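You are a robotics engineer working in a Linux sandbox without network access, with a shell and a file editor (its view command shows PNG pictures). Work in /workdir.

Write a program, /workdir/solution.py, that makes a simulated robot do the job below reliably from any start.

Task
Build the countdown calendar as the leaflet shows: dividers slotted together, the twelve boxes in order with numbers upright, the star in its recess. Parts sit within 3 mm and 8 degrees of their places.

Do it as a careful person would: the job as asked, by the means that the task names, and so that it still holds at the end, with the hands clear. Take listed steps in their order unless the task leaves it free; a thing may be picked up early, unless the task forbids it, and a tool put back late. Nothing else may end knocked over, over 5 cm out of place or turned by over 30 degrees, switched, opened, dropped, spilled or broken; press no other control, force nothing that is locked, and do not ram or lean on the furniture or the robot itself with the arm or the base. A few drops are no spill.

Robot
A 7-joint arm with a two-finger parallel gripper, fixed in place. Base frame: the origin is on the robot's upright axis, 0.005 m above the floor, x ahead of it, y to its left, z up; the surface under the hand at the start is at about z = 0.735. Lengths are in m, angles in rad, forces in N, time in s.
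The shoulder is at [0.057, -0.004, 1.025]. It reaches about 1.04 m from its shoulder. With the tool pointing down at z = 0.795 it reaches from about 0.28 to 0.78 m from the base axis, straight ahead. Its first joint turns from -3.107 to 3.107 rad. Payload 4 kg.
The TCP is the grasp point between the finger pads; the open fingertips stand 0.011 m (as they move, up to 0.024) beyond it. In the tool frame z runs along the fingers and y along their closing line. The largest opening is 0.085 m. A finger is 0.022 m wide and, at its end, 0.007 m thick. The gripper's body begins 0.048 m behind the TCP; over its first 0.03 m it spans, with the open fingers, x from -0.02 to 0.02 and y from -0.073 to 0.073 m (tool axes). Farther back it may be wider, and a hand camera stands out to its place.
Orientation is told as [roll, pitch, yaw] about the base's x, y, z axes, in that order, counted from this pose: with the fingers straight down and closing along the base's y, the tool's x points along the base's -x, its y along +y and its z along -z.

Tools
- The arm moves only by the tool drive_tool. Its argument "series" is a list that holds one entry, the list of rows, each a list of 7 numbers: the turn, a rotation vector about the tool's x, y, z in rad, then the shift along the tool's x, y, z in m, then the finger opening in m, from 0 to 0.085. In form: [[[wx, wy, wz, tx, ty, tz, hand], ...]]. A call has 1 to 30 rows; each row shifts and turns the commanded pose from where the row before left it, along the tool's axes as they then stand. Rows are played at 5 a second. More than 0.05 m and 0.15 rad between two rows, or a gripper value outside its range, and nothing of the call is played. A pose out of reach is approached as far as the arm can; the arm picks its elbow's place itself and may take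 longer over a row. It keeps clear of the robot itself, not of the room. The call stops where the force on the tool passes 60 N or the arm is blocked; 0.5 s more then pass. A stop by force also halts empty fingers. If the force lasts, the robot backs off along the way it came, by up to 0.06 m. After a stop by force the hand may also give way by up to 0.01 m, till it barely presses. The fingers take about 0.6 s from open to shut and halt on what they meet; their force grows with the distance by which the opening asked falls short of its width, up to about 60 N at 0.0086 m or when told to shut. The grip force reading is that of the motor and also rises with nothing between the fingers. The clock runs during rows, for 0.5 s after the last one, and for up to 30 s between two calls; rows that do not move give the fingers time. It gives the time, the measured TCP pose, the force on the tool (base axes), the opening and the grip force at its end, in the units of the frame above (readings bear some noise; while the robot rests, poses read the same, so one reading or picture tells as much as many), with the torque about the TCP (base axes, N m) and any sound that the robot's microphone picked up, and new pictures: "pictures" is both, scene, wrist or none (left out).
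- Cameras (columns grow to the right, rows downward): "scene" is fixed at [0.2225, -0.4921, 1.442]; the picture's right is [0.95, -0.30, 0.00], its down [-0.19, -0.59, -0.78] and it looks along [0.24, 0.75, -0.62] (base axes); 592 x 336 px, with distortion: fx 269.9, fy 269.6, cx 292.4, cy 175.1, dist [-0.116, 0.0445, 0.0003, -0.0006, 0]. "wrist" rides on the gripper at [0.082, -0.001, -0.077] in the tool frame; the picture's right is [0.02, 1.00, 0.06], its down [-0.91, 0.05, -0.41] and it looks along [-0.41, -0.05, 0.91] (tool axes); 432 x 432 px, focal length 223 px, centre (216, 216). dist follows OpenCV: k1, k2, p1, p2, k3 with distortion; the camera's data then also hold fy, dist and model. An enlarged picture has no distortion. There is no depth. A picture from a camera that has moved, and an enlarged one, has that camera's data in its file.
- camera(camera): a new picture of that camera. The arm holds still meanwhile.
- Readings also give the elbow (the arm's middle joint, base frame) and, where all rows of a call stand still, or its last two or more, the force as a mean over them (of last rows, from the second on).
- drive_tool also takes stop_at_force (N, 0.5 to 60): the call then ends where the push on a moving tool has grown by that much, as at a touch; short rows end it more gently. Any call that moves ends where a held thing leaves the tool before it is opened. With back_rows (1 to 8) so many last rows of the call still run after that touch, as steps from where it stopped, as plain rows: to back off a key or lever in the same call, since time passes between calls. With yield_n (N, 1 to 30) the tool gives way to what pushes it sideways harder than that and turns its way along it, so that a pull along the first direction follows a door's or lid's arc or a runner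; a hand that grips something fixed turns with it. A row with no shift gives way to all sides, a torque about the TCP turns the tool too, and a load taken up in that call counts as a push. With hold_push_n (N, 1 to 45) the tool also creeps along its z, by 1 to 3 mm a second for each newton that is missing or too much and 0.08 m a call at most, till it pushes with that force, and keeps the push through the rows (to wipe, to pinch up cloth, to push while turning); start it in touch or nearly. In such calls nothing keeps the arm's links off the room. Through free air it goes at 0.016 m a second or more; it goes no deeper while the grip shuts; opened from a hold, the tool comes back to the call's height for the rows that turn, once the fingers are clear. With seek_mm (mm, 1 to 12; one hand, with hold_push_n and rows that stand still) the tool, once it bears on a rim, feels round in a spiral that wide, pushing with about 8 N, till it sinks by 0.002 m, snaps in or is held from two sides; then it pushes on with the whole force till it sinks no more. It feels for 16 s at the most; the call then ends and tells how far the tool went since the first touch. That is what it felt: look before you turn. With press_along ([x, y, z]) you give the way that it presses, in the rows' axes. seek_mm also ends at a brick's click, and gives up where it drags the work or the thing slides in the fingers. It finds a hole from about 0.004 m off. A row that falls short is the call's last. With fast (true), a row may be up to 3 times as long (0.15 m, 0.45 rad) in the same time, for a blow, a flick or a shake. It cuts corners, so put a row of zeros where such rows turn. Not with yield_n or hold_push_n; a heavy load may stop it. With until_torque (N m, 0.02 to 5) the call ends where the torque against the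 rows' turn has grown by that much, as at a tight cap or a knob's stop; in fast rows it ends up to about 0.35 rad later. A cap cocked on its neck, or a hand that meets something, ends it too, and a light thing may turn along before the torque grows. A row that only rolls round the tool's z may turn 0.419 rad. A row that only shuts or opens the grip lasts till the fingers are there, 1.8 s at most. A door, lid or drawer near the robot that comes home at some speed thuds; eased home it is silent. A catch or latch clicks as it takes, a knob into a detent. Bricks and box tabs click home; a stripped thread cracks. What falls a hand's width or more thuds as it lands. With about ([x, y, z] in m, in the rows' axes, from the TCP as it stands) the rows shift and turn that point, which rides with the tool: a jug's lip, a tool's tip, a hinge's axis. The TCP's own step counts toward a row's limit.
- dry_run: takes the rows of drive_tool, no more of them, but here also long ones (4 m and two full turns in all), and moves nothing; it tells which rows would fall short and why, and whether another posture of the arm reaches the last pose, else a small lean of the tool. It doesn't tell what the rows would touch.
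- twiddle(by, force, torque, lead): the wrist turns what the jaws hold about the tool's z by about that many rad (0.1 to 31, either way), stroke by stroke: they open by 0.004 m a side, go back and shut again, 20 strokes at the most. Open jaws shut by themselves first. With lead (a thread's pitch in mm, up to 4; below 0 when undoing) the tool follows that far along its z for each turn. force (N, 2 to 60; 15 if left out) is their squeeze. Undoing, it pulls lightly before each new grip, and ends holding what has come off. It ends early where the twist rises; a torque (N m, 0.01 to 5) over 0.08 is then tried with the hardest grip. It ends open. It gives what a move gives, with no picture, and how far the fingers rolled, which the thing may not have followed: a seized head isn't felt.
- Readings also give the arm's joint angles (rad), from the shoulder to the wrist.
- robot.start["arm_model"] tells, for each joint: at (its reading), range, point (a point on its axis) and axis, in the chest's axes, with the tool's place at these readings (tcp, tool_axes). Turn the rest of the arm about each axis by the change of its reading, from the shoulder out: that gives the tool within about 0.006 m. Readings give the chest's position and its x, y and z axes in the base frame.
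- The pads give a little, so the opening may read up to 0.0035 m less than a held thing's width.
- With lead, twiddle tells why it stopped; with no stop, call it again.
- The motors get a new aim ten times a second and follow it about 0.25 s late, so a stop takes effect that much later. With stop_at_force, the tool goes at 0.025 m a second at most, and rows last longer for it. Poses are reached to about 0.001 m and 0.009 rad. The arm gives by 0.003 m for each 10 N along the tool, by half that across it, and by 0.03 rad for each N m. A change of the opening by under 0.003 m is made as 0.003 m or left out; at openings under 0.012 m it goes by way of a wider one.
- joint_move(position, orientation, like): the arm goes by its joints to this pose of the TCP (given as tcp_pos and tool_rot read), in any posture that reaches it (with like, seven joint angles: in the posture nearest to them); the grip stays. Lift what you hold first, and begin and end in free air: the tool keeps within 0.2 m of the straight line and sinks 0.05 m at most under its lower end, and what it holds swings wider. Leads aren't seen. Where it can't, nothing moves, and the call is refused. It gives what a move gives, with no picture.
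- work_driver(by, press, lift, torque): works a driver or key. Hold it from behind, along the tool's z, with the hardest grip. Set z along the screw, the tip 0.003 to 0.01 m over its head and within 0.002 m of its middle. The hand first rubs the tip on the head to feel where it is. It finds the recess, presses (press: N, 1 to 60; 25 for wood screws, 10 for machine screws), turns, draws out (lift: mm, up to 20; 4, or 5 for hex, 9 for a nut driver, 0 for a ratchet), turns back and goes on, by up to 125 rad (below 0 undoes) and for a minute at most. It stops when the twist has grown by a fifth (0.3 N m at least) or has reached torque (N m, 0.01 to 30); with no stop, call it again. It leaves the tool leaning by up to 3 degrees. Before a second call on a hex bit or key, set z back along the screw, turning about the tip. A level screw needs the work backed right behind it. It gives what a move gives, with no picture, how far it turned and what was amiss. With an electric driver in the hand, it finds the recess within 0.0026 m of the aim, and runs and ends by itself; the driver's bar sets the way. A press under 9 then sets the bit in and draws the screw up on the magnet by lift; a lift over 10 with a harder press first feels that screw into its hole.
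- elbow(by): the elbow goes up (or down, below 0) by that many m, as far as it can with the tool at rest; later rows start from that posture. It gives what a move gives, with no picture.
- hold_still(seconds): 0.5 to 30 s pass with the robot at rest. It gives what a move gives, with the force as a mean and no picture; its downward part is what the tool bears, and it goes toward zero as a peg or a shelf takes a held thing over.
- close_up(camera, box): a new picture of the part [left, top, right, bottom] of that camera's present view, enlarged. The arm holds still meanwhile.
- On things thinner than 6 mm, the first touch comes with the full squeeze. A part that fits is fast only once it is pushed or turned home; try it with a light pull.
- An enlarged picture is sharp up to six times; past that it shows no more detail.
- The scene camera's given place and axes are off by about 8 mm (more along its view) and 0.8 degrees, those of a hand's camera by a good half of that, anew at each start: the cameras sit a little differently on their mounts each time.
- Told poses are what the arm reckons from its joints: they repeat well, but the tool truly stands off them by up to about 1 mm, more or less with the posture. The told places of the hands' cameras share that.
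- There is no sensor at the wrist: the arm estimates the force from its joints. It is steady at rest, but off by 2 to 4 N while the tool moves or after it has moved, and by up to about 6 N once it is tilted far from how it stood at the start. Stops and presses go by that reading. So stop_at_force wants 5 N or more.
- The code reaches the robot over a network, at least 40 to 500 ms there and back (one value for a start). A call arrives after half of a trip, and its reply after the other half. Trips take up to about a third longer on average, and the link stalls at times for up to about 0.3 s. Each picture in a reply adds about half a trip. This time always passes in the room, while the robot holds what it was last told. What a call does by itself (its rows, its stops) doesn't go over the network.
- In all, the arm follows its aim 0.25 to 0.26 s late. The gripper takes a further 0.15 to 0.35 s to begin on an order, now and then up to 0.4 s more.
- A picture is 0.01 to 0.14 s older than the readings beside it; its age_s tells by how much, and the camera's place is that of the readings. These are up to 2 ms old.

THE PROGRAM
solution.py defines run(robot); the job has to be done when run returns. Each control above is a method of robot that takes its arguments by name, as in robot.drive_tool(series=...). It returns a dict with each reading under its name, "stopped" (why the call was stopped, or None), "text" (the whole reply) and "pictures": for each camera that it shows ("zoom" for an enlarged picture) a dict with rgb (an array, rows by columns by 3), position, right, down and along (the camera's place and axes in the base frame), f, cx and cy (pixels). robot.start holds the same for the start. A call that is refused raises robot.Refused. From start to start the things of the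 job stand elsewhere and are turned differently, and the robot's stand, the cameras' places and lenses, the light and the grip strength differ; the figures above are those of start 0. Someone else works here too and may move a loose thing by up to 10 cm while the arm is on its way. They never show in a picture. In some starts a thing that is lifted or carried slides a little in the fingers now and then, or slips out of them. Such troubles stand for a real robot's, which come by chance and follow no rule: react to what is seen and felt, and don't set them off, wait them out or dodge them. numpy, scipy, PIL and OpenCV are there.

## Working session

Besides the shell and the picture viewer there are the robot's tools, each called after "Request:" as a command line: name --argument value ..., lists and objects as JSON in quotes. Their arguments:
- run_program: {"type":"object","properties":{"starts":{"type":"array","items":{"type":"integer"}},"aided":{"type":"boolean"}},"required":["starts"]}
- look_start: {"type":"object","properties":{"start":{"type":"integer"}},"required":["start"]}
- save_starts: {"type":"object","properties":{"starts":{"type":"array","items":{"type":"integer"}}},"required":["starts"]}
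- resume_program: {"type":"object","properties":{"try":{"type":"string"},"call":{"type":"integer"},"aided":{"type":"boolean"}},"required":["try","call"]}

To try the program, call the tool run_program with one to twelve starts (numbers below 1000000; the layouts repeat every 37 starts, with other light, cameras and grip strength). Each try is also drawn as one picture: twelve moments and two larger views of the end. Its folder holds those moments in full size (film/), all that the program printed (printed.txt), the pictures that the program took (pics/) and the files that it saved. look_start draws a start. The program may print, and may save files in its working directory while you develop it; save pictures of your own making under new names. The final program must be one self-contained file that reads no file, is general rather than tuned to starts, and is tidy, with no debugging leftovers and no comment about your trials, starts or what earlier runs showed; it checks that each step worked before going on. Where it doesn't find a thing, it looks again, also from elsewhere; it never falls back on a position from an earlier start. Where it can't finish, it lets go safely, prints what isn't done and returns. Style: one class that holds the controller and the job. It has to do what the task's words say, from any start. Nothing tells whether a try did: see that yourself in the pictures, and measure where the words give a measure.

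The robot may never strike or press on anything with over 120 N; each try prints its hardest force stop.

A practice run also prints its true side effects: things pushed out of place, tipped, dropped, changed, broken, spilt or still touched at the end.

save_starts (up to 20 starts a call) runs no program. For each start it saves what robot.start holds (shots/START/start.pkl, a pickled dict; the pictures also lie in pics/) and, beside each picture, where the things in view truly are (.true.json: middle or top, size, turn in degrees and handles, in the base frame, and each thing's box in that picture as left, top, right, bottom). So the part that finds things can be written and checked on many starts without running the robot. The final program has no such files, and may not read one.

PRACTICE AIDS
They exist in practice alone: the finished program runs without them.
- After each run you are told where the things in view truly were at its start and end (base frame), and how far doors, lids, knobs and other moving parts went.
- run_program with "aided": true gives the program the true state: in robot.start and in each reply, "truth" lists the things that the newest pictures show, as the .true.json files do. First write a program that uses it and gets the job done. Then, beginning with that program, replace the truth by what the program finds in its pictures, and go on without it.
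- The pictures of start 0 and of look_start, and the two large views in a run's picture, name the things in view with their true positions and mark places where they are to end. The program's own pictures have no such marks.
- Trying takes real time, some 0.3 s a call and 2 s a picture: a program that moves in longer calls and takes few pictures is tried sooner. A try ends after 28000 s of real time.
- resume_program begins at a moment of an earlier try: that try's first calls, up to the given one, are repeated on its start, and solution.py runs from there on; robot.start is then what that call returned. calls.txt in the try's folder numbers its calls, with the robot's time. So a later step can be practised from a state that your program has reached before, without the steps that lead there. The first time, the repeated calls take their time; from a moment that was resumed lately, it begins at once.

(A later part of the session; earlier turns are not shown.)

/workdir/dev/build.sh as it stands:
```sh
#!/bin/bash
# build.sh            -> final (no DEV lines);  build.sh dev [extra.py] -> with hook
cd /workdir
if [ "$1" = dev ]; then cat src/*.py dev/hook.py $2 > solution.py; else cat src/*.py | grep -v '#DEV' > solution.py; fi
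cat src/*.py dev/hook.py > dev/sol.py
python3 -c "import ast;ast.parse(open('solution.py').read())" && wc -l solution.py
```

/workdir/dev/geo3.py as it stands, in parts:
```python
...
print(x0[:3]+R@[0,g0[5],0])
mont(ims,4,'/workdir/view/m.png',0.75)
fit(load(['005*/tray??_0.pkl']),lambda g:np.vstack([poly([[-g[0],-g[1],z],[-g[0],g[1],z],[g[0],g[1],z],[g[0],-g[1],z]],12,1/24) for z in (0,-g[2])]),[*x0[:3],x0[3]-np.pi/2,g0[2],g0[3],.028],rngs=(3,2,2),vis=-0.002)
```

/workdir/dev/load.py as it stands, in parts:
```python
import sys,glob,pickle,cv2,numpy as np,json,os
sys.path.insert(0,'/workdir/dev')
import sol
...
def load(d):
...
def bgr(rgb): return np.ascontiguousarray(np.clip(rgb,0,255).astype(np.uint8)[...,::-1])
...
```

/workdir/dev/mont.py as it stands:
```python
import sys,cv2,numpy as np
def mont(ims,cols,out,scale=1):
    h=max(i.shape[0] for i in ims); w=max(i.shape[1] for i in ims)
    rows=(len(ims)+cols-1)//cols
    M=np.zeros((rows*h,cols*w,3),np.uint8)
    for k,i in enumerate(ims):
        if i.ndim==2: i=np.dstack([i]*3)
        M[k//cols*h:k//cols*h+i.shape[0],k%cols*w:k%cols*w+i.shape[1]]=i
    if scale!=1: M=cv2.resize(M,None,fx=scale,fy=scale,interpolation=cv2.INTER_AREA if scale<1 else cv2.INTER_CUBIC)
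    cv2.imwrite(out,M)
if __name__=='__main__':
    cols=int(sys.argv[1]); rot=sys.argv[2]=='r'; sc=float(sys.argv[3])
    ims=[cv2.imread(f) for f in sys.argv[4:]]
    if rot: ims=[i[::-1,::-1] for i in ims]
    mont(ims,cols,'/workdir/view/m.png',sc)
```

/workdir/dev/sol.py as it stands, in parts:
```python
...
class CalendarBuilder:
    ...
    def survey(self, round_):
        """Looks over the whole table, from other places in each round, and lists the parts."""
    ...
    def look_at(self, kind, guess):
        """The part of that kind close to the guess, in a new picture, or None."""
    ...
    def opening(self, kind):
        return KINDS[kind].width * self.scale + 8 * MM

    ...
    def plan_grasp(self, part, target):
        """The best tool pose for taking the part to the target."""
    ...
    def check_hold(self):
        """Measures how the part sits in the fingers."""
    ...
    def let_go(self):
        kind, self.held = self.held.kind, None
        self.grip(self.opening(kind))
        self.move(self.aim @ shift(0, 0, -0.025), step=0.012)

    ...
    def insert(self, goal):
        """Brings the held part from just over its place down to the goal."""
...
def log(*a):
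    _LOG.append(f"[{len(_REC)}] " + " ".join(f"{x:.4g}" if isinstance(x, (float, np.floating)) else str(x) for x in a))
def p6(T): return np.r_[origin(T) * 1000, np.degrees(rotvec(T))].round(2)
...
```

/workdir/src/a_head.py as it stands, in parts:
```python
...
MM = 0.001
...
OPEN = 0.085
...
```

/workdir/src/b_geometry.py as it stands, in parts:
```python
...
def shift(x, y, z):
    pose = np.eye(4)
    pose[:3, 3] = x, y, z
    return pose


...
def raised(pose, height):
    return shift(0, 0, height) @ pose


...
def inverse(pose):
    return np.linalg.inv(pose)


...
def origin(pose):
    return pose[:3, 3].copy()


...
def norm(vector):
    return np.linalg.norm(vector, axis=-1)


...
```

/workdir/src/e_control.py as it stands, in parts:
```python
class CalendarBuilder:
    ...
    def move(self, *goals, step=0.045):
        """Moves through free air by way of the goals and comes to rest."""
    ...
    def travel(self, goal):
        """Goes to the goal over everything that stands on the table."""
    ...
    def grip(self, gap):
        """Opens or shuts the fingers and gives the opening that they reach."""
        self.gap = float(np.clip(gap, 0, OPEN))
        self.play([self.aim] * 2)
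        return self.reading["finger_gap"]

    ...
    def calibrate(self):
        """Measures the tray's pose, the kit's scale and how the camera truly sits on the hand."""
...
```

```bash
cd /workdir; grep -v "^\[[0-9]*\] loose" runs/011_start5/log.txt | cut -c1-170 | head -120; tail -1 runs/011_start5/log.txt
```

```text
[14] calib [ 0.3614  0.3919  0.7728 -0.7549  0.9507 -0.0023  0.001   0.0065  0.0012 -0.005   0.0063] [0.98, 0.97, 0.98, 0.96, 0.96, 0.98, 0.95] 0.2432
[39] ===== long 0
[39] grasp 0.3764 1.26 [ 0.   -0.    9.56  0.   -0.    0.  ] 0
[41] look long (0, 0.95, array([-0.3 , -0.3 ,  0.68, -0.01,  0.08, -0.05]))
[41] grasp 0.3762 1.259 [ 0.    0.    9.56  0.    0.   -0.  ] 0
[45] KEY mean force [-0.8, 0.61, 1.42]
[45] gripped 0.0029 0.002852 79.6 [-0.9, 0.6, 1.5] [ 0.24  0.57 -0.25  0.05  0.1   0.  ]
[48] hold 0.6889 31 [0.0372 0.0324 0.2119] [ 0.0042 -0.8079  0.1796] [-0.2234  0.0324 10.0165]
[49] tray 0.9667 232 [ 0.07 -0.28 -0.27  0.   -0.01  0.02]
[54] feel 0 0 [-0.1117 -0.5327 -0.0378] [-0.8, 0.9, -2.1] [-0.01, -0.08, 0.05]
[55] sunk [ 0.0883 -0.0327  0.5836] [-1.4, -0.4, -0.5]
[56] KEY mean force [-1.48, -1.47, -0.68]
[59] look long (0, 0.93, array([ 0.17, -0.61, -0.06, -0.  ,  0.07, -0.14]))
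[59] ===== long 0
[59] grasp 0.3685 1.238 [-0.    0.    9.56  0.    0.    0.  ] 0
[61] look long (0, 0.98, array([-0.65, -0.46,  0.52, -0.  ,  0.08,  0.01]))
[61] grasp 0.3684 1.238 [-0.    0.    9.56 -0.   -0.    0.  ] 0
[65] KEY mean force [1.41, 0.42, -0.34]
[65] gripped 0.0029 0.002852 79.4 [1.4, 0.5, -0.2] [-0.16  0.11 -0.45 -0.02  0.02 -0.28]
[68] hold 0.7111 32 [-0.4515 -0.3498 -0.1484] [-0.0611  0.1691  0.0637] [-0.2928 -0.3498  9.8564]
[69] tray 0.9784 181 [ 0.23 -0.68 -0.19  0.01 -0.02 -0.11]
[71] feel 0 0 [-0.0389 -0.0481 -0.4521] [0.3, -1.6, -1.9] [0.31, 0.16, 0.04]
[72] sunk [-0.0389  0.5519  0.8694] [-0.5, -2.0, 2.5]
[73] KEY mean force [0.05, -2.17, -0.14]
[76] look long (0, 0.92, array([-0.46, -0.37, -0.05, -0.  , -0.  , -0.14]))
[76] ===== short 0
[76] grasp 0.1608 -1.264 [  0.     0.     9.56  -0.     0.   180.  ] 0
[78] look short (0, 1.0, array([-0.6 ,  0.3 ,  0.3 ,  0.01, -0.27, -0.01]))
[78] grasp 0.1618 -1.268 [  0.    -0.     9.56  -0.     0.   180.  ] 0
[82] KEY mean force [-0.46, -1.17, -1.3]
[82] gripped 0.0029 0.002852 78.7 [-0.4, -1.2, -1.4] [-0.13 -0.04  0.29 -0.09  0.26  0.  ]
[85] hold 0.8966 26 [-0.4822 -0.2593  0.0573] [-0.0514 -0.2106  0.3104] [-0.3994 -0.2593  9.3264]
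[86] tray 0.9772 214 [-0.36 -0.44 -0.1   0.02 -0.01 -0.13]
[88] feel 0 0 [ 0.1643  0.3971 -0.4252] [-0.5, -0.3, -1.4] [0.05, -0.01, 0.0]
[89] sunk [-0.0357  0.1971  0.4963] [-1.0, -2.0, 0.8]
[90] KEY mean force [-1.0, -1.73, -1.1]
[93] look short (0, 0.99, array([-0.27,  0.53,  0.1 ,  0.01, -0.3 , -0.22]))
[93] ===== short 0
[93] grasp 0.1693 -1.288 [  0.    -0.     9.56  -0.    -0.   180.  ] 0
[95] look short (0, 1.0, array([-0.82,  0.5 ,  0.02,  0.  , -0.19,  0.01]))
[95] grasp 0.1701 -1.291 [  0.     0.     9.56  -0.    -0.   180.  ] 0
[99] KEY mean force [0.05, -2.13, -0.27]
[99] gripped 0.0029 0.002852 79 [-0.2, -2.0, -0.1] [-0.09 -0.08  0.02 -0.22  0.04  0.01]
[102] hold 0.8621 25 [-0.5512 -0.2386  0.0175] [-0.0455 -0.0038  0.3073] [-0.4642 -0.2386  9.5557]
[103] tray 0.9855 136 [-0.03 -0.2  -0.36  0.01  0.02 -0.16]
[107] feel 0 0 [-0.0367  0.4813 -0.4037] [1.1, -1.3, -1.2] [0.17, 0.13, -0.03]
[108] sunk [-0.1367 -0.1187  0.0177] [-0.9, -0.2, 0.8]
[109] KEY mean force [-0.69, -0.31, 0.89]
[112] look short (0, 0.97, array([ 0.69, -0.16,  0.11,  0.  , -0.25, -0.23]))
[112] ===== short 0
[112] grasp 0.1403 -1.184 [  0.     0.     9.56  -0.    -0.   180.  ] 0
[114] look short (0, 0.99, array([-1.35,  0.96,  0.38,  0.01, -0.22,  0.04]))
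[114] grasp 0.1411 -1.188 [  0.     0.     9.56  -0.    -0.   180.  ] 0
[118] KEY mean force [1.38, -0.97, -0.71]
[118] gripped 0.0029 0.002852 79.1 [1.4, -1.0, -0.7] [-0.29  0.18  0.15  0.1  -0.05  0.1 ]
[121] hold 0.931 27 [-0.3025 -0.1912  0.039 ] [-0.0374 -0.151   0.3181] [-0.0055 -0.1912  9.4427]
[122] tray 0.9946 183 [-0.19  0.59 -0.46  0.05 -0.03 -0.22]
[127] feel 0 0 [-0.3363 -0.0618 -0.3945] [-1.0, -0.9, 0.8] [0.06, -0.21, 0.07]
[128] sunk [ 0.1637 -0.0618  0.2269] [-0.8, -0.8, -1.0]
[129] KEY mean force [-0.77, -0.77, -1.25]
[132] look short (0, 0.99, array([ 1.06, -0.13,  0.12,  0.01, -0.25, -0.39]))
[132] ===== box 1
[132] grasp 0.2061 -0.9195 [  0.     0.    13.84  -0.    -0.   -15.  ] 0
[134] look box (np.int64(1), 0.89, array([ 0.13, -0.12, -1.17, -0.04, -0.69,  0.31]))
[134] grasp 0.2043 -0.9099 [  0.     0.    13.84  -0.     0.   -15.  ] 0
[138] KEY mean force [-2.06, -2.15, 0.2]
[138] KEY heard crack
[138] gripped 0.0173 0.02092 47.9 [-2.4, -2.2, -0.1] [ 0.1   0.89  0.02 -0.05  0.06 -0.19]
[141] hold 0.631 53 [-1.3456 -1.0264  0.3683] [ 0.4679 -0.3109 -2.4871] [-1.4564 -1.0264 14.1907]
[142] tray 0.994 167 [-0.08  0.04 -0.38  0.02 -0.01 -0.24]
[144] feel 0 0 [-0.2533  0.4186 -0.1297] [1.1, -2.0, -1.0] [0.25, 0.32, 0.06]
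[145] sunk [-0.0533 -0.1814 -0.0083] [-0.5, -1.4, -0.9]
[146] KEY mean force [-0.46, -1.37, -0.73]
[149] look box None
[149] ===== box 2
[149] grasp 0.4282 1.487 [   0.      0.     13.84    0.      0.   -165.  ] 0
[151] look box (np.int64(2), 0.91, array([-0.76,  0.07, -0.57,  0.2 , -0.27,  0.08]))
[151] grasp 0.4304 1.494 [   0.      0.     13.84   -0.      0.   -165.  ] 0
[155] KEY mean force [0.96, -2.45, -0.18]
[155] KEY heard crack
[155] gripped 0.0167 0.02092 74.9 [0.9, -2.8, -0.5] [-0.27  0.26 -0.12  0.17 -0.01 -0.08]
[158] hold 0.2976 25 [ 0.1254 -0.4748 -0.6662] [ 0.2321  2.2579 -1.8505] [ 0.4018 -0.4748 13.2994]
[159] tray 0.9545 189 [-0.57  0.8  -0.42  0.03 -0.01 -0.27]
[161] feel 0 0 [-0.2123 -0.0585 -0.5682] [-0.8, -1.0, -2.6] [0.13, -0.04, 0.0]
[162] sunk [-0.0123  0.6415  0.1532] [-1.2, -0.6, -1.1]
[163] KEY mean force [-1.15, -0.68, -1.51]
[166] look box None
[166] ===== box 3
[166] grasp 0.005239 -0.09302 [  0.    -0.    13.84  -0.    -0.   -75.  ] 0
[168] look box (np.int64(3), 0.9, array([ 0.93, -0.75, -1.7 , -0.22,  0.56,  0.1 ]))
[168] grasp 0.005042 -0.08175 [  0.     0.    13.84  -0.    -0.   -75.  ] 0
[172] KEY mean force [-1.69, -0.67, -0.76]
[172] KEY heard crack
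[172] gripped 0.0173 0.02092 73 [-1.6, -0.7, -0.9] [ 0.22 -0.01 -0.25 -0.25  0.06 -0.03]
[175] hold 0.5833 49 [-1.6993  0.7072  1.1502] [-0.0984  0.0992  2.8523] [-1.9368  0.7072 15.2475]
[176] tray 0.9652 222 [-0.42  0.45 -0.11  0.04 -0.02 -0.24]
[178] feel 0 0 [ 0.2389  0.1587 -0.1702] [0.7, -1.3, -0.4] [0.3, 0.24, 0.01]
[179] sunk [-0.2611  0.0587  0.0512] [-0.4, 0.9, -1.6]
[180] KEY mean force [-0.25, 0.95, -1.41]
[183] look box None
[183] ===== box 4
[183] grasp 0.4494 1.451 [  0.    -0.    13.84   0.    -0.   180.  ] 0
[185] look box (np.int64(4), 0.87, array([-0.77, -0.13, -1.46, -0.34, -0.39,  0.2 ]))
[185] grasp 0.452 1.46 [ -0.     0.    13.84  -0.    -0.   180.  ] 0
[189] KEY mean force [0.36, -1.2, -1.06]
[189] KEY heard crack
[189] gripped 0.0181 0.02092 75.7 [0.4, -1.1, -1.1] [ 0.44  0.1  -0.24 -0.04 -0.05  0.23]
[192] hold 0.5632 49 [ 0.121  -0.1529 -0.1602] [ 0.0493 -0.1132 -0.3472] [-0.307  -0.1529 13.9263]
[193] tray 0.9868 150 [-0.65  1.37 -0.18  0.   -0.01 -0.34]
[195] feel 0 0 [ 0.0475  0.6004 -0.3638] [-1.1, -0.7, -1.8] [0.09, -0.07, 0.12]
[196] sunk [-0.0525  0.4004 -0.3424] [-0.4, -1.1, -0.5]
[197] KEY mean force [-0.35, -1.19, -0.59]
[200] look box None
[200] ===== box 5
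[200] grasp 0.3443 1.352 [   0.      0.     13.84   -0.      0.   -150.  ] 0
[202] look box (np.int64(5), 0.87, array([-1.  , -0.09, -1.21,  0.28,  0.12, -0.07]))
[202] grasp 0.3449 1.354 [   0.      0.     13.84   -0.     -0.   -150.  ] 0
[206] KEY mean force [-1.76, -1.03, 1.46]
[206] KEY heard crack
[206] gripped 0.0173 0.02092 73.9 [-1.8, -1.1, 1.4] [-0.09  0.09 -0.08 -0.1  -0.06 -0.2 ]
[361] real time 527.8 cpu 25.78
```

View /workdir/runs/011_start5/film.png

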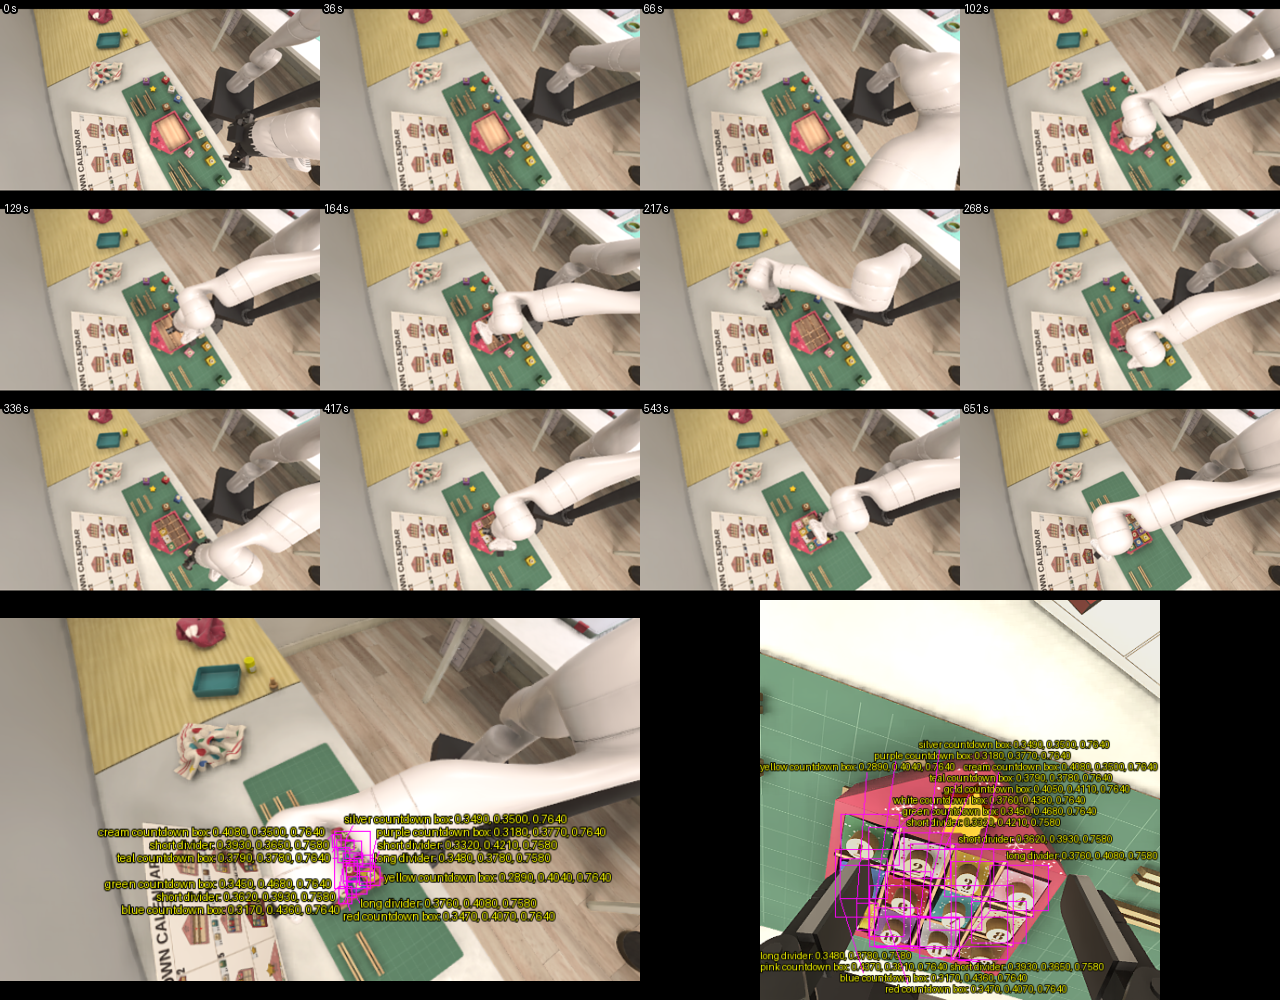

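```bash
cd /workdir
grep -v "KEY mean" runs/011_start15/log.txt | grep -v "loose box" | cut -c1-200 | head -32; echo; grep -A16 "===== box 7" runs/011_start8/log.txt | grep -v "KEY mean"| cut -c1-200 | head -14; grep gripped runs/011_start8/log.txt | head -7; grep -A12 "===== star" runs/011_start8/log.txt | cut -c1-200
```

```text
[14] calib [ 0.2925  0.4068  0.7769 -0.6253  0.9937 -0.0005 -0.0002 -0.0021  0.0022  0.0029 -0.0072] [0.96, 0.94, 0.99, 0.96, 0.96, 0.93, 0.97] 0.2249
[39] loose star 0 1 [263.14 -27.97  21.27  -0.03  -1.34  21.89]
[39] loose long 0 0.8178 [-232.07   61.03   29.83   -0.2    -0.06    0.01]
[39] loose long 0 0.761 [-243.5    95.58   29.35   -0.28   -0.62  170.2 ]
[39] loose long 0 0.7447 [ 221.86  125.59   24.65   -0.11   -3.17 -179.95]
[39] loose short 0 0.7959 [222.99  78.26  29.17   0.66   0.03   0.06]
[39] loose short 0 0.733 [224.81  33.44  29.44  -1.67  -0.04   0.01]
[39] ===== long 0
[39] grasp 0.3327 1.081 [-0.    0.    8.92 -0.   -0.    0.  ] 0
[41] look long (0, 0.9, array([-0.93,  0.7 ,  0.1 , -0.  ,  0.01,  0.  ]))
[41] grasp 0.3326 1.08 [ 0.   -0.    8.92  0.   -0.    0.  ] 0
[45] gripped 0.0029 0.002981 62.3 [0.5, -0.6, -0.9] [-0.17 -0.16  0.1   0.09  0.05  0.29]
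[47] STOP stopped in row 4: the held thing left the tool; the commanded pose is now the measured one [0.4, 0.7, -1.9] 0
[47] TROUBLE it slipped out of the fingers
[73] loose star 0 1 [263.55 -28.13  20.61  -0.31  -1.46  21.7 ]
[73] loose long 0 0.7542 [-217.47   90.88   29.36   -0.2    -0.6   170.25]
[73] loose long 0 0.75 [ 222.65  125.6    25.01   -0.08   -3.04 -179.96]
[73] loose short 0 0.8197 [222.84  33.43  29.48  -1.73   0.01   0.03]
[73] loose short 0 0.7908 [223.1   78.3   29.54   0.71   0.05   0.07]
[73] loose short 0 0.5765 [-215.27   62.01   22.83   -0.87    1.36 -179.76]
[73] ===== long 0
[73] grasp 0.3063 0.9506 [ -0.    -0.     8.92   0.    -0.   180.  ] 0
[75] look long None
[75] TROUBLE it isn't where it was seen
[76] ===== long 0
[76] grasp 0.3795 -1.29 [-0.    0.    8.92  0.    0.    0.  ] 0
[78] look long (0, 0.78, array([0.  , 3.08, 0.51, 0.  , 0.01, 0.  ]))
[78] grasp 0.3792 -1.289 [ 0.   -0.    8.92 -0.    0.    0.  ] 0
[82] gripped 0.0029 0.002981 62.4 [0.2, 1.4, -1.2] [-0.33 -0.69 -0.03  0.16  0.15  0.1 ]
[85] hold 0.6444 29 [-0.4078 -0.0104 -0.2233] [ 0.0026  0.5718 -0.3013] [-0.0963 -0.0104  8.724 ]
[86] tray 0.8276 168 [-0.28 -0.12 -0.19 -0.01 -0.01 -0.01]
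[90] feel 0 0 [0.1772 0.382  0.3055] [-0.8, 1.3, 0.2] [-0.25, -0.12, -0.13]

[232] ===== box 7
[232] grasp 1.674 -0.07666 [  -3.08   -2.15   15.87   13.06    4.6  -148.5 ] 0
[234] look box (np.int64(7), 0.98, array([ 0.09,  0.46,  0.3 , -0.48,  0.3 , -0.06]))
[234] grasp 1.704 -0.07882 [  -3.26   -2.29   15.95   13.77    4.88 -148.43] 0
[238] gripped 0.0187 0.02039 61.9 [2.0, -1.3, 0.3] [-0.04  0.25 -0.72  0.1  -0.36 -0.07]
[239] KEY heard crack
[241] hold 0.7679 43 [-0.6273 -0.0956  1.2801] [-0.278   0.0026  2.2303] [ 0.4311 -0.0956 18.4117]
[245] grasp 0.03385 0.5154 [   0.      0.     14.12   -0.     -0.   -105.  ] 0
[247] look box None
[247] TROUBLE it isn't where it was seen
[273] loose box 10 1 [ 148.33   -7.2    38.92    0.11   -0.13 -160.54]
[273] loose box 11 1 [ 120.54 -129.56   38.51    0.31   -0.02  -28.61]
[273] loose star 0 1 [ 335.38 -121.69   17.17   -0.39   -0.48   22.37]
[273] loose box 9 0.9881 [ -77.42 -144.56   38.92   -0.18   -0.05 -167.6 ]
[45] gripped 0.0029 0.00278 56.1 [3.3, -0.1, 0.8] [-0.21  0.04 -0.2  -0.08 -0.04  0.05]
[63] gripped 0.0029 0.00278 56.3 [2.0, -1.1, 1.0] [-0.24  0.19 -0.14  0.03  0.18 -0.05]
[81] gripped 0.0029 0.00278 56.3 [-1.2, 0.6, 0.9] [ 0.33  0.56 -0.25 -0.25 -0.07 -0.03]
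[98] gripped 0.0029 0.00278 56.3 [1.7, -0.3, 0.8] [ 0.38  0.08 -0.01 -0.2   0.05 -0.09]
[116] gripped 0.0029 0.00278 55.8 [1.1, -0.2, 2.6] [0.24 0.27 0.22 0.12 0.17 0.14]
[135] gripped 0.0179 0.02039 57.8 [1.3, -1.1, 4.9] [ 0.01 -0.06 -0.7   0.07  0.07  0.03]
[153] gripped 0.0179 0.02039 58.7 [2.5, 0.2, -0.4] [-0.09  0.28  0.04  0.15  0.1   0.19]
[372] ===== star 0
[372] grasp 0.009947 0.1531 [   1.31   -1.8    12.96   -0.      0.   -144.  ] 0
[374] look star (0, 1.0, array([-0.8 , -0.52, -1.52,  1.86, -0.19, -0.25]))
[374] grasp 0.01042 0.1677 [   1.31   -1.8    12.96    0.     -0.   -144.  ] 0
[378] KEY mean force [3.06, 0.8, 0.26]
[378] gripped 0.0364 0.03633 60.7 [3.1, 0.7, 0.3] [-0.06  0.03  0.01 -0.09 -0.02 -0.14]
[381] hold 0.9487 37 [ 0.6475 -0.1228  0.0988] [-0.1885 -1.2149 -1.3664] [ 0.7141 -2.3468 13.0411]
[382] tray 0.9794 95 [ 0.18 -0.04  0.08  0.    0.01 -0.03]
[384] feel 0 0 [0.7848 0.2353 0.2708] [-1.4, -0.5, 2.2] [0.08, -0.15, 0.0]
[385] sunk [0.6848 0.0353 0.2041] [-1.5, 0.0, 2.0]
[386] KEY mean force [-1.4, -0.01, 2.09]
[389] look star (0, 1.0, array([ 0.38,  0.03, -0.81, -0.2 , -0.01, -0.35]))
[389] real time 541.5 cpu 42.56
```

```bash
cd /workdir && cat > dev/x_grip.py <<'E'
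def _main(b):
    b.calibrate(); b.survey(0)
    boxes=sorted([p for p in b.loose if p.kind=='box'],key=lambda p:norm(origin(p.pose)-origin(b.tray)))
    for part,under in zip(boxes,(0.5,1,1.5,2,3,4,5,6.5)):
        b.loose=[p for p in b.loose if p is not part]
        b.gap=OPEN; hover=b.plan_grasp(part,part.pose)@shift(0,0,-.055); b.travel(hover)
        seen=b.look_at('box',part.pose); g=b.plan_grasp(seen,part.pose); b.gap=b.opening('box')
        b.move(g@shift(0,0,-.05)); b.move(g,step=.015)
        w=.022*b.scale; gap=b.grip(w-under*MM); log('UNDER',under,(gap-w)*1000,b.reading['grasp_force'])
        pose=inverse(b.tool)@seen.pose
        b.held=SimpleNamespace(kind='box',number=1,pose=pose,least_gap=0)
        b.move(raised(b.aim,0.012)); log('lifted',(b.reading['finger_gap']-w)*1000,b.reading['grasp_force'])
        b.check_hold(); b.move(raised(g,-0.003),step=0.005); log('press',b.reading['force'],p6(inverse(b.aim)@b.tool)); b.let_go()
E
dev/build.sh dev dev/x_grip.py
```

```text
1103 solution.py
```

Request:
run_program --starts '[5,0,23]'

```text
start 5: the program ran to its end; ended at 213 s after 119 calls; force stops 0; side effects: count box broken; the hand isn't clear of count box; picture: runs/012_start5/film.png
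truly, at the start (base frame, m): long divider middle [0.221, 0.568, 0.755], turned 147.0 degrees; long divider middle [0.267, 0.601, 0.755], turned 142.0 degrees; short divider middle [0.529, 0.259, 0.755], turned -43.0 degrees; short divider middle [0.57, 0.302, 0.755], turned 137.0 degrees; short divider middle [0.586, 0.321, 0.755], turned 144.0 degrees; green countdown box middle [0.056, 0.556, 0.76], turned -126.0 degrees; white countdown box middle [0.433, 0.155, 0.76], turned 93.0 degrees; gold countdown box middle [0.168, 0.413, 0.76], turned -34.0 degrees; pink countdown box middle [0.248, 0.469, 0.76], turned 152.0 degrees; blue countdown box middle [0.382, 0.203, 0.76], turned 80.0 degrees; red countdown box middle [0.485, 0.105, 0.76], turned 161.0 degrees; teal countdown box middle [0.117, 0.632, 0.76], turned 16.0 degrees; cream countdown box middle [0.214, 0.361, 0.76], turned 131.0 degrees; yellow countdown box middle [0.133, 0.477, 0.76], turned 138.0 degrees; purple countdown box middle [0.594, 0.151, 0.76], turned -73.0 degrees; silver countdown box middle [0.306, 0.289, 0.76], turned -109.0 degrees
truly, at the end (base frame, m): long divider middle [0.221, 0.568, 0.755], turned 147.0 degrees; long divider middle [0.267, 0.601, 0.755], turned 142.0 degrees; short divider middle [0.529, 0.259, 0.755], turned -43.0 degrees; short divider middle [0.57, 0.302, 0.755], turned 137.0 degrees; short divider middle [0.586, 0.321, 0.755], turned 144.0 degrees; green countdown box middle [0.056, 0.556, 0.76], turned -126.0 degrees; white countdown box middle [0.434, 0.155, 0.76], turned 93.0 degrees; gold countdown box middle [0.169, 0.413, 0.76], turned -34.0 degrees; pink countdown box middle [0.248, 0.469, 0.76], turned 152.0 degrees; blue countdown box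 middle [0.381, 0.203, 0.76], turned 80.0 degrees; red countdown box middle [0.485, 0.105, 0.76], turned 161.0 degrees; teal countdown box middle [0.117, 0.632, 0.76], turned 16.0 degrees; cream countdown box middle [0.214, 0.361, 0.76], turned 132.0 degrees; yellow countdown box middle [0.133, 0.478, 0.76], turned 138.0 degrees; purple countdown box middle [0.595, 0.151, 0.76], turned -73.0 degrees; silver countdown box middle [0.266, 0.321, 0.76], turned -134.0 degrees

start 0: the program ran to its end; ended at 179 s after 119 calls; force stops 0; side effects: count box broken; the hand isn't clear of count box; picture: runs/012_start0/film.png
truly, at the start (base frame, m): long divider middle [0.517, 0.401, 0.754], turned 96.0 degrees; long divider middle [0.603, 0.419, 0.754], turned 104.0 degrees; short divider middle [0.576, -0.029, 0.754], turned 98.0 degrees; short divider middle [0.612, -0.013, 0.754], turned 98.0 degrees; short divider middle [0.654, -0.006, 0.754], turned 94.0 degrees; green countdown box middle [0.456, 0.314, 0.76], turned -71.0 degrees; white countdown box middle [0.402, 0.18, 0.76], turned -125.0 degrees; gold countdown box middle [0.431, -0.067, 0.76], turned 112.0 degrees; pink countdown box middle [0.358, 0.377, 0.76], turned -42.0 degrees; blue countdown box middle [0.422, 0.031, 0.76], turned 29.0 degrees; red countdown box middle [0.545, -0.044, 0.76], turned -83.0 degrees; teal countdown box middle [0.313, 0.398, 0.758], turned 37.0 degrees; cream countdown box middle [0.48, -0.214, 0.754], turned -13.0 degrees; yellow countdown box middle [0.53, 0.047, 0.76], turned 33.0 degrees; purple countdown box middle [0.451, 0.501, 0.76], turned 16.0 degrees; silver countdown box middle [0.449, 0.373, 0.76], turned 138.0 degrees
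truly, at the end (base frame, m): long divider middle [0.517, 0.401, 0.754], turned 96.0 degrees; short divider middle [0.576, -0.029, 0.754], turned 98.0 degrees; short divider middle [0.612, -0.013, 0.754], turned 98.0 degrees; short divider middle [0.654, -0.006, 0.754], turned 94.0 degrees; green countdown box middle [0.455, 0.314, 0.76], turned -71.0 degrees; white countdown box middle [0.402, 0.18, 0.76], turned -125.0 degrees; gold countdown box middle [0.432, -0.067, 0.76], turned 112.0 degrees; pink countdown box middle [0.358, 0.378, 0.76], turned -42.0 degrees; blue countdown box middle [0.422, 0.031, 0.76], turned 29.0 degrees; red countdown box middle [0.545, -0.044, 0.76], turned -83.0 degrees; teal countdown box middle [0.313, 0.398, 0.758], turned 37.0 degrees; cream countdown box middle [0.48, -0.214, 0.754], turned -13.0 degrees; yellow countdown box middle [0.53, 0.047, 0.76], turned 33.0 degrees; purple countdown box middle [0.451, 0.501, 0.76], turned 16.0 degrees; silver countdown box middle [0.45, 0.372, 0.76], turned 138.0 degrees; brown countdown box middle [0.716, -0.052, 0.758], turned 17.0 degrees

start 23: the program ran to its end; ended at 167 s after 119 calls; force stops 0; side effects: the hand isn't clear of count box; picture: runs/012_start23/film.png
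truly, at the start (base frame, m): long divider middle [0.047, 0.644, 0.768], turned 148.0 degrees; long divider middle [0.075, 0.69, 0.768], turned 148.0 degrees; short divider middle [0.406, 0.406, 0.768], turned 144.0 degrees; short divider middle [0.435, 0.423, 0.768], turned 148.0 degrees; short divider middle [0.459, 0.46, 0.768], turned 148.0 degrees; green countdown box middle [0.158, 0.347, 0.774], turned -133.0 degrees; white countdown box middle [-0.114, 0.604, 0.774], turned -151.0 degrees; gold countdown box middle [-0.156, 0.553, 0.774], turned 38.0 degrees; pink countdown box middle [0.326, 0.302, 0.774], turned 58.0 degrees; blue countdown box middle [-0.036, 0.489, 0.774], turned 164.0 degrees; red countdown box middle [0.003, 0.552, 0.774], turned 65.0 degrees; teal countdown box middle [0.095, 0.41, 0.774], turned 102.0 degrees; cream countdown box middle [0.091, 0.552, 0.774], turned -49.0 degrees; yellow countdown box middle [0.212, 0.315, 0.774], turned -13.0 degrees; purple countdown box middle [0.421, 0.264, 0.774], turned 15.0 degrees; silver countdown box middle [0.048, 0.599, 0.774], turned -144.0 degrees
truly, at the end (base frame, m): long divider middle [0.047, 0.644, 0.768], turned 148.0 degrees; long divider middle [0.075, 0.69, 0.768], turned 148.0 degrees; short divider middle [0.406, 0.406, 0.768], turned 144.0 degrees; short divider middle [0.435, 0.423, 0.768], turned 148.0 degrees; short divider middle [0.459, 0.46, 0.768], turned 148.0 degrees; green countdown box middle [0.158, 0.347, 0.774], turned -133.0 degrees; white countdown box middle [-0.114, 0.604, 0.774], turned -151.0 degrees; gold countdown box middle [-0.156, 0.553, 0.774], turned 38.0 degrees; pink countdown box middle [0.326, 0.302, 0.774], turned 57.0 degrees;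 blue countdown box middle [-0.036, 0.489, 0.774], turned 164.0 degrees; red countdown box middle [0.003, 0.553, 0.774], turned 65.0 degrees; teal countdown box middle [0.094, 0.41, 0.774], turned 102.0 degrees; cream countdown box middle [0.025, 0.479, 0.774], turned -27.0 degrees; yellow countdown box middle [0.212, 0.315, 0.774], turned -13.0 degrees; purple countdown box middle [0.421, 0.264, 0.774], turned 15.0 degrees; silver countdown box middle [0.048, 0.599, 0.774], turned -144.0 degrees
```

```bash
cd /workdir; for k in 5 0 23; do echo == $k; grep -E "UNDER|heard|hold|lifted|STOP|real" runs/012_start$k/log.txt | cut -c1-120; done; grep press runs/012_start5/log.txt
```

```text
== 5
[44] UNDER 0.5 -0.209 0
[45] lifted -0.209 0.1
[46] hold 0.1011 9 [-2.1302 -0.3448 -0.9014] [ 0.1181  2.8647 -1.0524] [-1.6284 -0.2164 13.2   ]
[54] UNDER 1 -0.209 3.6
[55] lifted -0.209 3.6
[56] hold 0.7174 66 [ 0.3259 -0.238  -0.2176] [-0.0167 -0.0625 -0.3204] [-0.2319 -0.3535 13.7856]
[64] UNDER 1.5 -0.209 5.1
[65] lifted -0.209 5
[66] hold 0.7065 65 [-0.9694 -0.259  -0.5034] [-0.1126 -0.2239 -0.1953] [-0.8722 -0.3617 13.6966]
[74] STOP stopped in row 2: the held thing left the tool; the commanded pose is now the measured one [-2.3, -1.3, -0.5] 
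[74] KEY heard crack
[74] UNDER 2 -1.709 0.3
[75] lifted -1.709 0
[76] hold 0.2688 25 [ 3.144  -0.4412  0.0883] [-0.0609  1.7742  0.628 ] [ 2.5503 -0.2955 14.0801]
[84] UNDER 3 -0.609 19.7
[85] lifted -0.609 19.5
[86] hold 0.7719 88 [-0.4691 -0.8577 -0.1089] [ 0.0145 -0.4291 -0.1155] [-0.8348 -0.3995 13.5707]
[94] UNDER 4 -0.609 31.2
[95] lifted -0.609 31.6
[96] hold 0.7556 68 [-0.5003  0.2868  0.0595] [ 0.0089 -0.1698  0.3444] [-1.1237 -0.1925 13.4357]
[104] UNDER 5 -0.609 40.1
[105] lifted -0.609 40.1
[106] hold 0.7865 70 [-0.7931  0.0409  0.2913] [ 0.1406 -0.0789  0.3361] [-1.0381 -0.3011 13.8467]
[114] UNDER 6.5 -1.709 46.1
[115] lifted -1.709 46.2
[116] hold 0.6477 57 [-1.1319  0.3348  0.403 ] [-0.2263 -0.1911  1.2947] [-0.6974  0.1339 14.0613]
[119] real time 167.7 cpu 22.56
== 0
[44] UNDER 0.5 0.2433 0.3
[45] lifted 0.2433 0.4
[46] hold 0.8444 76 [-0.038   0.3221 -0.4049] [-0.3262 -0.068   0.0181] [-0.3185  0.1938 13.606 ]
[54] UNDER 1 -0.3567 2.8
[55] lifted -0.3567 3
[56] hold 0.8111 73 [ 0.1939 -0.4669  0.0433] [-0.0144 -0.0255 -0.2587] [-0.1757  0.2109 13.627 ]
[64] UNDER 1.5 -0.3567 5.6
[65] lifted -0.3567 6.1
[66] hold 0.7143 65 [-0.1708 -0.1164  0.207 ] [ 0.7795 -0.0259  0.7179] [-0.1663  0.2482 14.0672]
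[74] UNDER 2 -0.3567 7.3
[75] lifted -0.3567 7.3
[76] hold 0.8161 71 [-0.7439  0.1824 -0.1917] [-0.1041 -0.1759 -0.4241] [-1.0735  0.1375 13.2731]
[84] UNDER 3 -0.3567 12.3
[85] lifted -0.3567 11.9
[86] hold 0.6848 63 [-0.4653  0.687  -0.175 ] [ 0.0589 -0.2937  0.1034] [-0.1855  0.4133 13.3735]
[94] UNDER 4 -0.3567 14.6
[95] lifted -0.3567 14.1
[96] hold 0.7778 70 [-0.585  -0.4742 -0.2655] [ 0.0603 -0.1973 -0.462 ] [-0.5637  0.0978 13.6147]
[104] UNDER 5 -0.6567 19.2
[105] lifted -0.6567 19.4
[106] hold 0.6593 60 [-0.2274  0.2025 -0.4553] [-0.1669 -0.2689 -0.1295] [ 0.2193  0.624  13.2653]
[114] KEY heard crack
[114] UNDER 6.5 -1.857 22.6
[115] lifted -1.857 22.4
[116] hold 0.7126 62 [-1.5771  0.196   0.2587] [ 0.0775 -0.1593 -1.9401] [-1.5637  0.4056 14.7586]
[119] real time 148.5 cpu 22.27
== 23
[44] UNDER 0.5 -0.1817 1.9
[45] lifted -0.1817 1
[46] hold 0.75 69 [ 0.1943 -0.0196  0.0335] [-0.4714  0.0974 -0.4123] [ 0.4508 -0.1052 14.0622]
[54] UNDER 1 -0.1817 1.5
[55] lifted -0.1817 1.6
[56] hold 0.8222 74 [ 0.0814  0.4577 -0.2604] [-0.0032  0.0132  0.1252] [-0.1198  0.0659 13.5267]
[64] UNDER 1.5 -0.1817 4.2
[65] lifted -0.1817 4
[66] hold 0.7863 92 [-0.2306  0.7581  0.471 ] [-0.151  -0.1268  0.5693] [-0.5787 -0.0953 13.6999]
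[74] UNDER 2 -0.1817 5.4
[75] lifted -0.1817 4.7
[76] hold 0.7174 66 [-0.0562  0.3471  0.1123] [-0.8243  0.1001 -0.2925] [-0.3955 -0.0893 13.5024]
[84] UNDER 3 -0.1817 6.6
[85] lifted -0.1817 6.3
[86] hold 0.7788 81 [ 0.102  -0.3768  0.071 ] [-0.343   0.2262 -0.1503] [-0.1935 -0.1416 14.0216]
[94] UNDER 4 -0.5817 9.9
[95] lifted -0.5817 9.9
[96] hold 0.7912 72 [ 0.6481 -0.6845 -0.035 ] [-0.0257 -0.2716  1.1754] [ 0.9833 -0.2314 13.2889]
[104] UNDER 5 -0.5817 15.8
[105] lifted -0.5817 16.4
[106] hold 0.7692 70 [-0.0569 -0.0167  0.3479] [-0.1366  0.0244  0.4382] [ 0.6041  0.0275 13.7884]
[114] UNDER 6.5 -0.5817 20.5
[115] lifted -0.5817 20.1
[116] hold 0.7363 67 [-0.4769  0.0194  0.6233] [-0.1401 -0.0646  0.4297] [-0.0411 -0.0101 14.0448]
[119] real time 148.6 cpu 21.71
[47] press [1.2, -0.7, -0.6] [-0.27  0.24  0.26 -0.13 -0.06 -0.12]
[57] press [0.6, -1.2, 4.5] [ 0.46  0.21 -2.36  0.16  0.1   0.15]
[67] press [-1.5, -1.3, 7.2] [-0.08 -0.23 -2.09 -0.06 -0.15 -0.07]
[77] press [-0.9, -2.4, 5.2] [ 0.13  0.29 -1.84  0.1   0.19  0.11]
[87] press [-1.7, 1.0, 7.2] [ 0.46 -0.01 -2.16  0.08 -0.07 -0.17]
[97] press [-0.7, -4.0, 6.2] [ 0.62  0.36 -1.88 -0.01 -0.04  0.04]
[107] press [-0.1, -3.2, 6.5] [ 0.44 -0.3  -2.35 -0.07  0.05  0.04]
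[117] press [-2.6, -2.7, 6.7] [ 0.39  0.55 -2.18  0.02  0.07 -0.06]
```

```bash
cd /workdir && grep -v loose runs/012_start5/log.txt | sed -n '2,12p;28,42p' | cut -c1-200; cat > dev/show.py <<'E'
# show.py rundir cols scale call [call...]  (calls: a or a-b)
import sys; sys.path.insert(0,'/workdir/dev')
from load import *
R,vs=load(sys.argv[1]); ims=[]
for a in sys.argv[4:]:
    lo,hi=(map(int,a.split('-')) if '-' in a else (int(a),int(a)))
    for v in vs:
        if lo<=v.call<=hi and v.file:
            im=bgr(v.rgb); cv2.putText(im,f"{v.call} {v.by[1]}",(4,16),0,0.55,(0,0,0),3); cv2.putText(im,f"{v.call} {v.by[1]}",(4,16),0,0.55,(255,255,255),1); ims.append(im)
mont(ims,int(sys.argv[2]),'/workdir/view/m.png',float(sys.argv[3]))
E
python3 dev/show.py runs/012_start5 4 0.9 40-46 70-76; python3 - <<'E'
import pickle
R=pickle.load(open('/workdir/runs/012_start5/rec.pkl','rb'))
for i in (71,72,73): print(R['rec'][i][1],R['rec'][i][2]['text'][:330].replace('\n',' | '))
E
```

```text
[39] grasp 0.001955 0.09888 [ -0.     0.    13.85   0.     0.   -15.  ] 0
[41] look box (np.int64(11), 0.87, array([ 0.85, -0.08, -1.47,  0.12,  0.28,  0.02]))
[41] grasp 0.001973 0.09976 [ -0.    -0.    13.85   0.     0.   -15.  ] 0
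[44] KEY mean force [0.19, -0.81, -1.3]
[44] UNDER 0.5 -0.209 0
[45] lifted -0.209 0.1
[46] hold 0.1011 9 [-2.1302 -0.3448 -0.9014] [ 0.1181  2.8647 -1.0524] [-1.6284 -0.2164 13.2   ]
[47] press [1.2, -0.7, -0.6] [-0.27  0.24  0.26 -0.13 -0.06 -0.12]
[48] KEY mean force [1.19, -0.72, -0.65]
[49] grasp 0.00296 -0.1216 [ 0.    0.   13.85 -0.    0.   90.  ] 0
[51] look box (np.int64(4), 0.92, array([ 0.13,  0.1 , -1.88, -0.34, -0.53,  0.1 ]))
[68] KEY mean force [2.13, -2.38, 0.39]
[69] grasp 0.0007629 0.06176 [ -0.    -0.    13.85   0.    -0.   120.  ] 0
[71] look box (np.int64(8), 0.9, array([-0.12,  1.54, -1.75, -0.28,  0.34, -0.19]))
[71] grasp 0.0006387 0.05072 [  0.    -0.    13.85  -0.     0.   120.  ] 0
[74] STOP stopped in row 2: the held thing left the tool; the commanded pose is now the measured one [-2.3, -1.3, -0.5] 0.0192
[74] KEY mean force [-1.04, -2.23, -0.74]
[74] KEY heard crack
[74] UNDER 2 -1.709 0.3
[75] lifted -1.709 0
[76] hold 0.2688 25 [ 3.144  -0.4412  0.0883] [-0.0609  1.7742  0.628 ] [ 2.5503 -0.2955 14.0801]
[77] press [-0.9, -2.4, 5.2] [ 0.13  0.29 -1.84  0.1   0.19  0.11]
[78] KEY mean force [-0.05, -1.64, -1.41]
[79] grasp 0.0003723 0.04315 [  0.     0.    13.85   0.     0.   135.  ] 0
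[81] look box (np.int64(5), 0.85, array([-0.44,  0.21, -1.69, -0.22, -0.02, -0.07]))
[81] grasp 0.0003487 0.04032 [  0.    -0.    13.85   0.     0.   135.  ] 0
{'series': [[[-0.0072, 0.0022, 0.0025, -0.0016, -0.0012, 0.0066, 0.0289], [0.0, -0.0, 0.0, -0.0, 0.0, -0.0, 0.0289]]]} clock: 134.8 | tcp_pos: [0.214, 0.3608, 0.8428] | tool_rot: [0.001, 0.0, -1.923] | force: [0.2, -0.5, 1.5] | wrist_torque: [0.08, 0.14, 0.01] | finger_gap: 0.0293 | grasp_force: 0.5 | joint angles: [1.644, 0.546, 0.674, 2.0, -0.489, 0.759, 0.539] | elbow: [0.05, 0.2219, 1.382] | joints allow a turn about the tool's z of: [2.094, -4.189] | chest pos
{'series': [[[-0.0001, 0.0, -0.0001, -0.0, -0.0, 0.0125, 0.0289], [-0.0001, 0.0001, -0.0001, -0.0, -0.0, 0.0125, 0.0289], [-0.0001, -0.0, -0.0001, -0.0001, -0.0, 0.0124, 0.0289], [-0.0001, 0.0, -0.0002, 0.0, -0.0, 0.0125, 0.0289], [0.0, 0.0, 0.0, 0.0, -0.0, 0.0, 0.0289]]]} clock: 136.7 | tcp_pos: [0.2133, 0.3612, 0.7922] | tool_rot: [0.001, 0.0, -1.923] | force: [0.9, -2.1, -1.4] | wrist_torque: [0.35, 0.18, 0.07] | finger_gap: 0.0293 | grasp_force: 0.0 | joint angles: [1.566, 0.644, 0.567, 2.04, -0.585, 0.621, 0.616] | elbow: [0.0681, 0.2547, 1.359] | joints allow a turn about the tool's z of: [2.443, -4.189] | ches
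{'series': [[[-0.0, 0.0, -0.0, 0.0, -0.0, -0.0, 0.0189], [-0.0, 0.0, -0.0, 0.0, -0.0, -0.0, 0.0189]]]} clock: 139.1 | tcp_pos: [0.2137, 0.3611, 0.7933] | tool_rot: [0.003, 0.005, -1.923] | force: [-2.3, -1.3, -0.5] | mean force: [-1.04, -2.23, -0.74] | wrist_torque: [0.2, -0.28, 0.09] | finger_gap: 0.0192 | grasp_force: 0.3 | joint angles: [1.569, 0.639, 0.567, 2.046, -0.583, 0.614, 0.616] | elbow: [0.0671, 0.2539, 1.3609] | joints allow a turn abou
```

View /workdir/view/m.png

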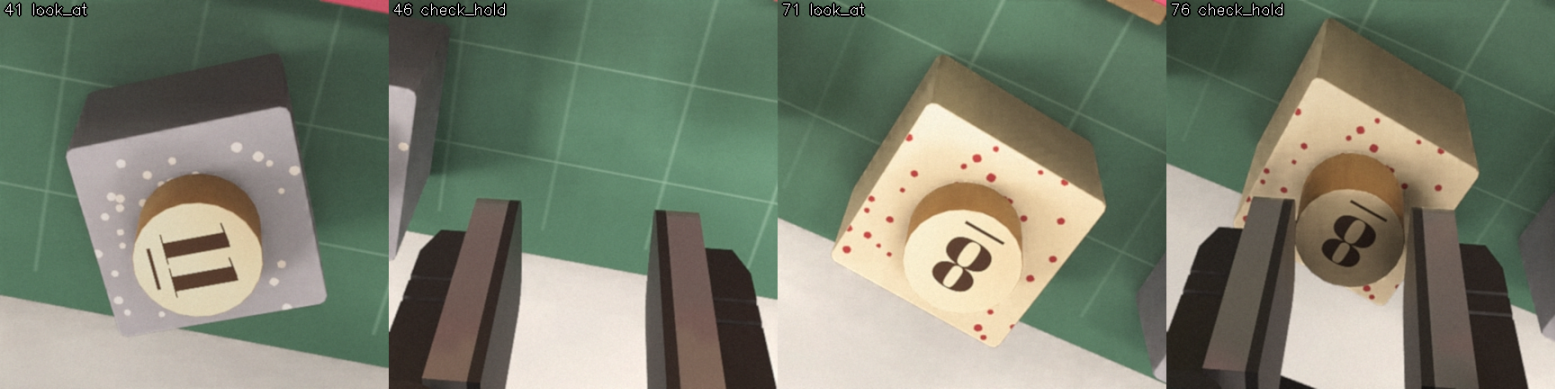

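```bash
cd /workdir
python3 dev/show.py runs/011_start15 4 1 20 26 33 37 54 71 75 78
```

```text
(no output)
```

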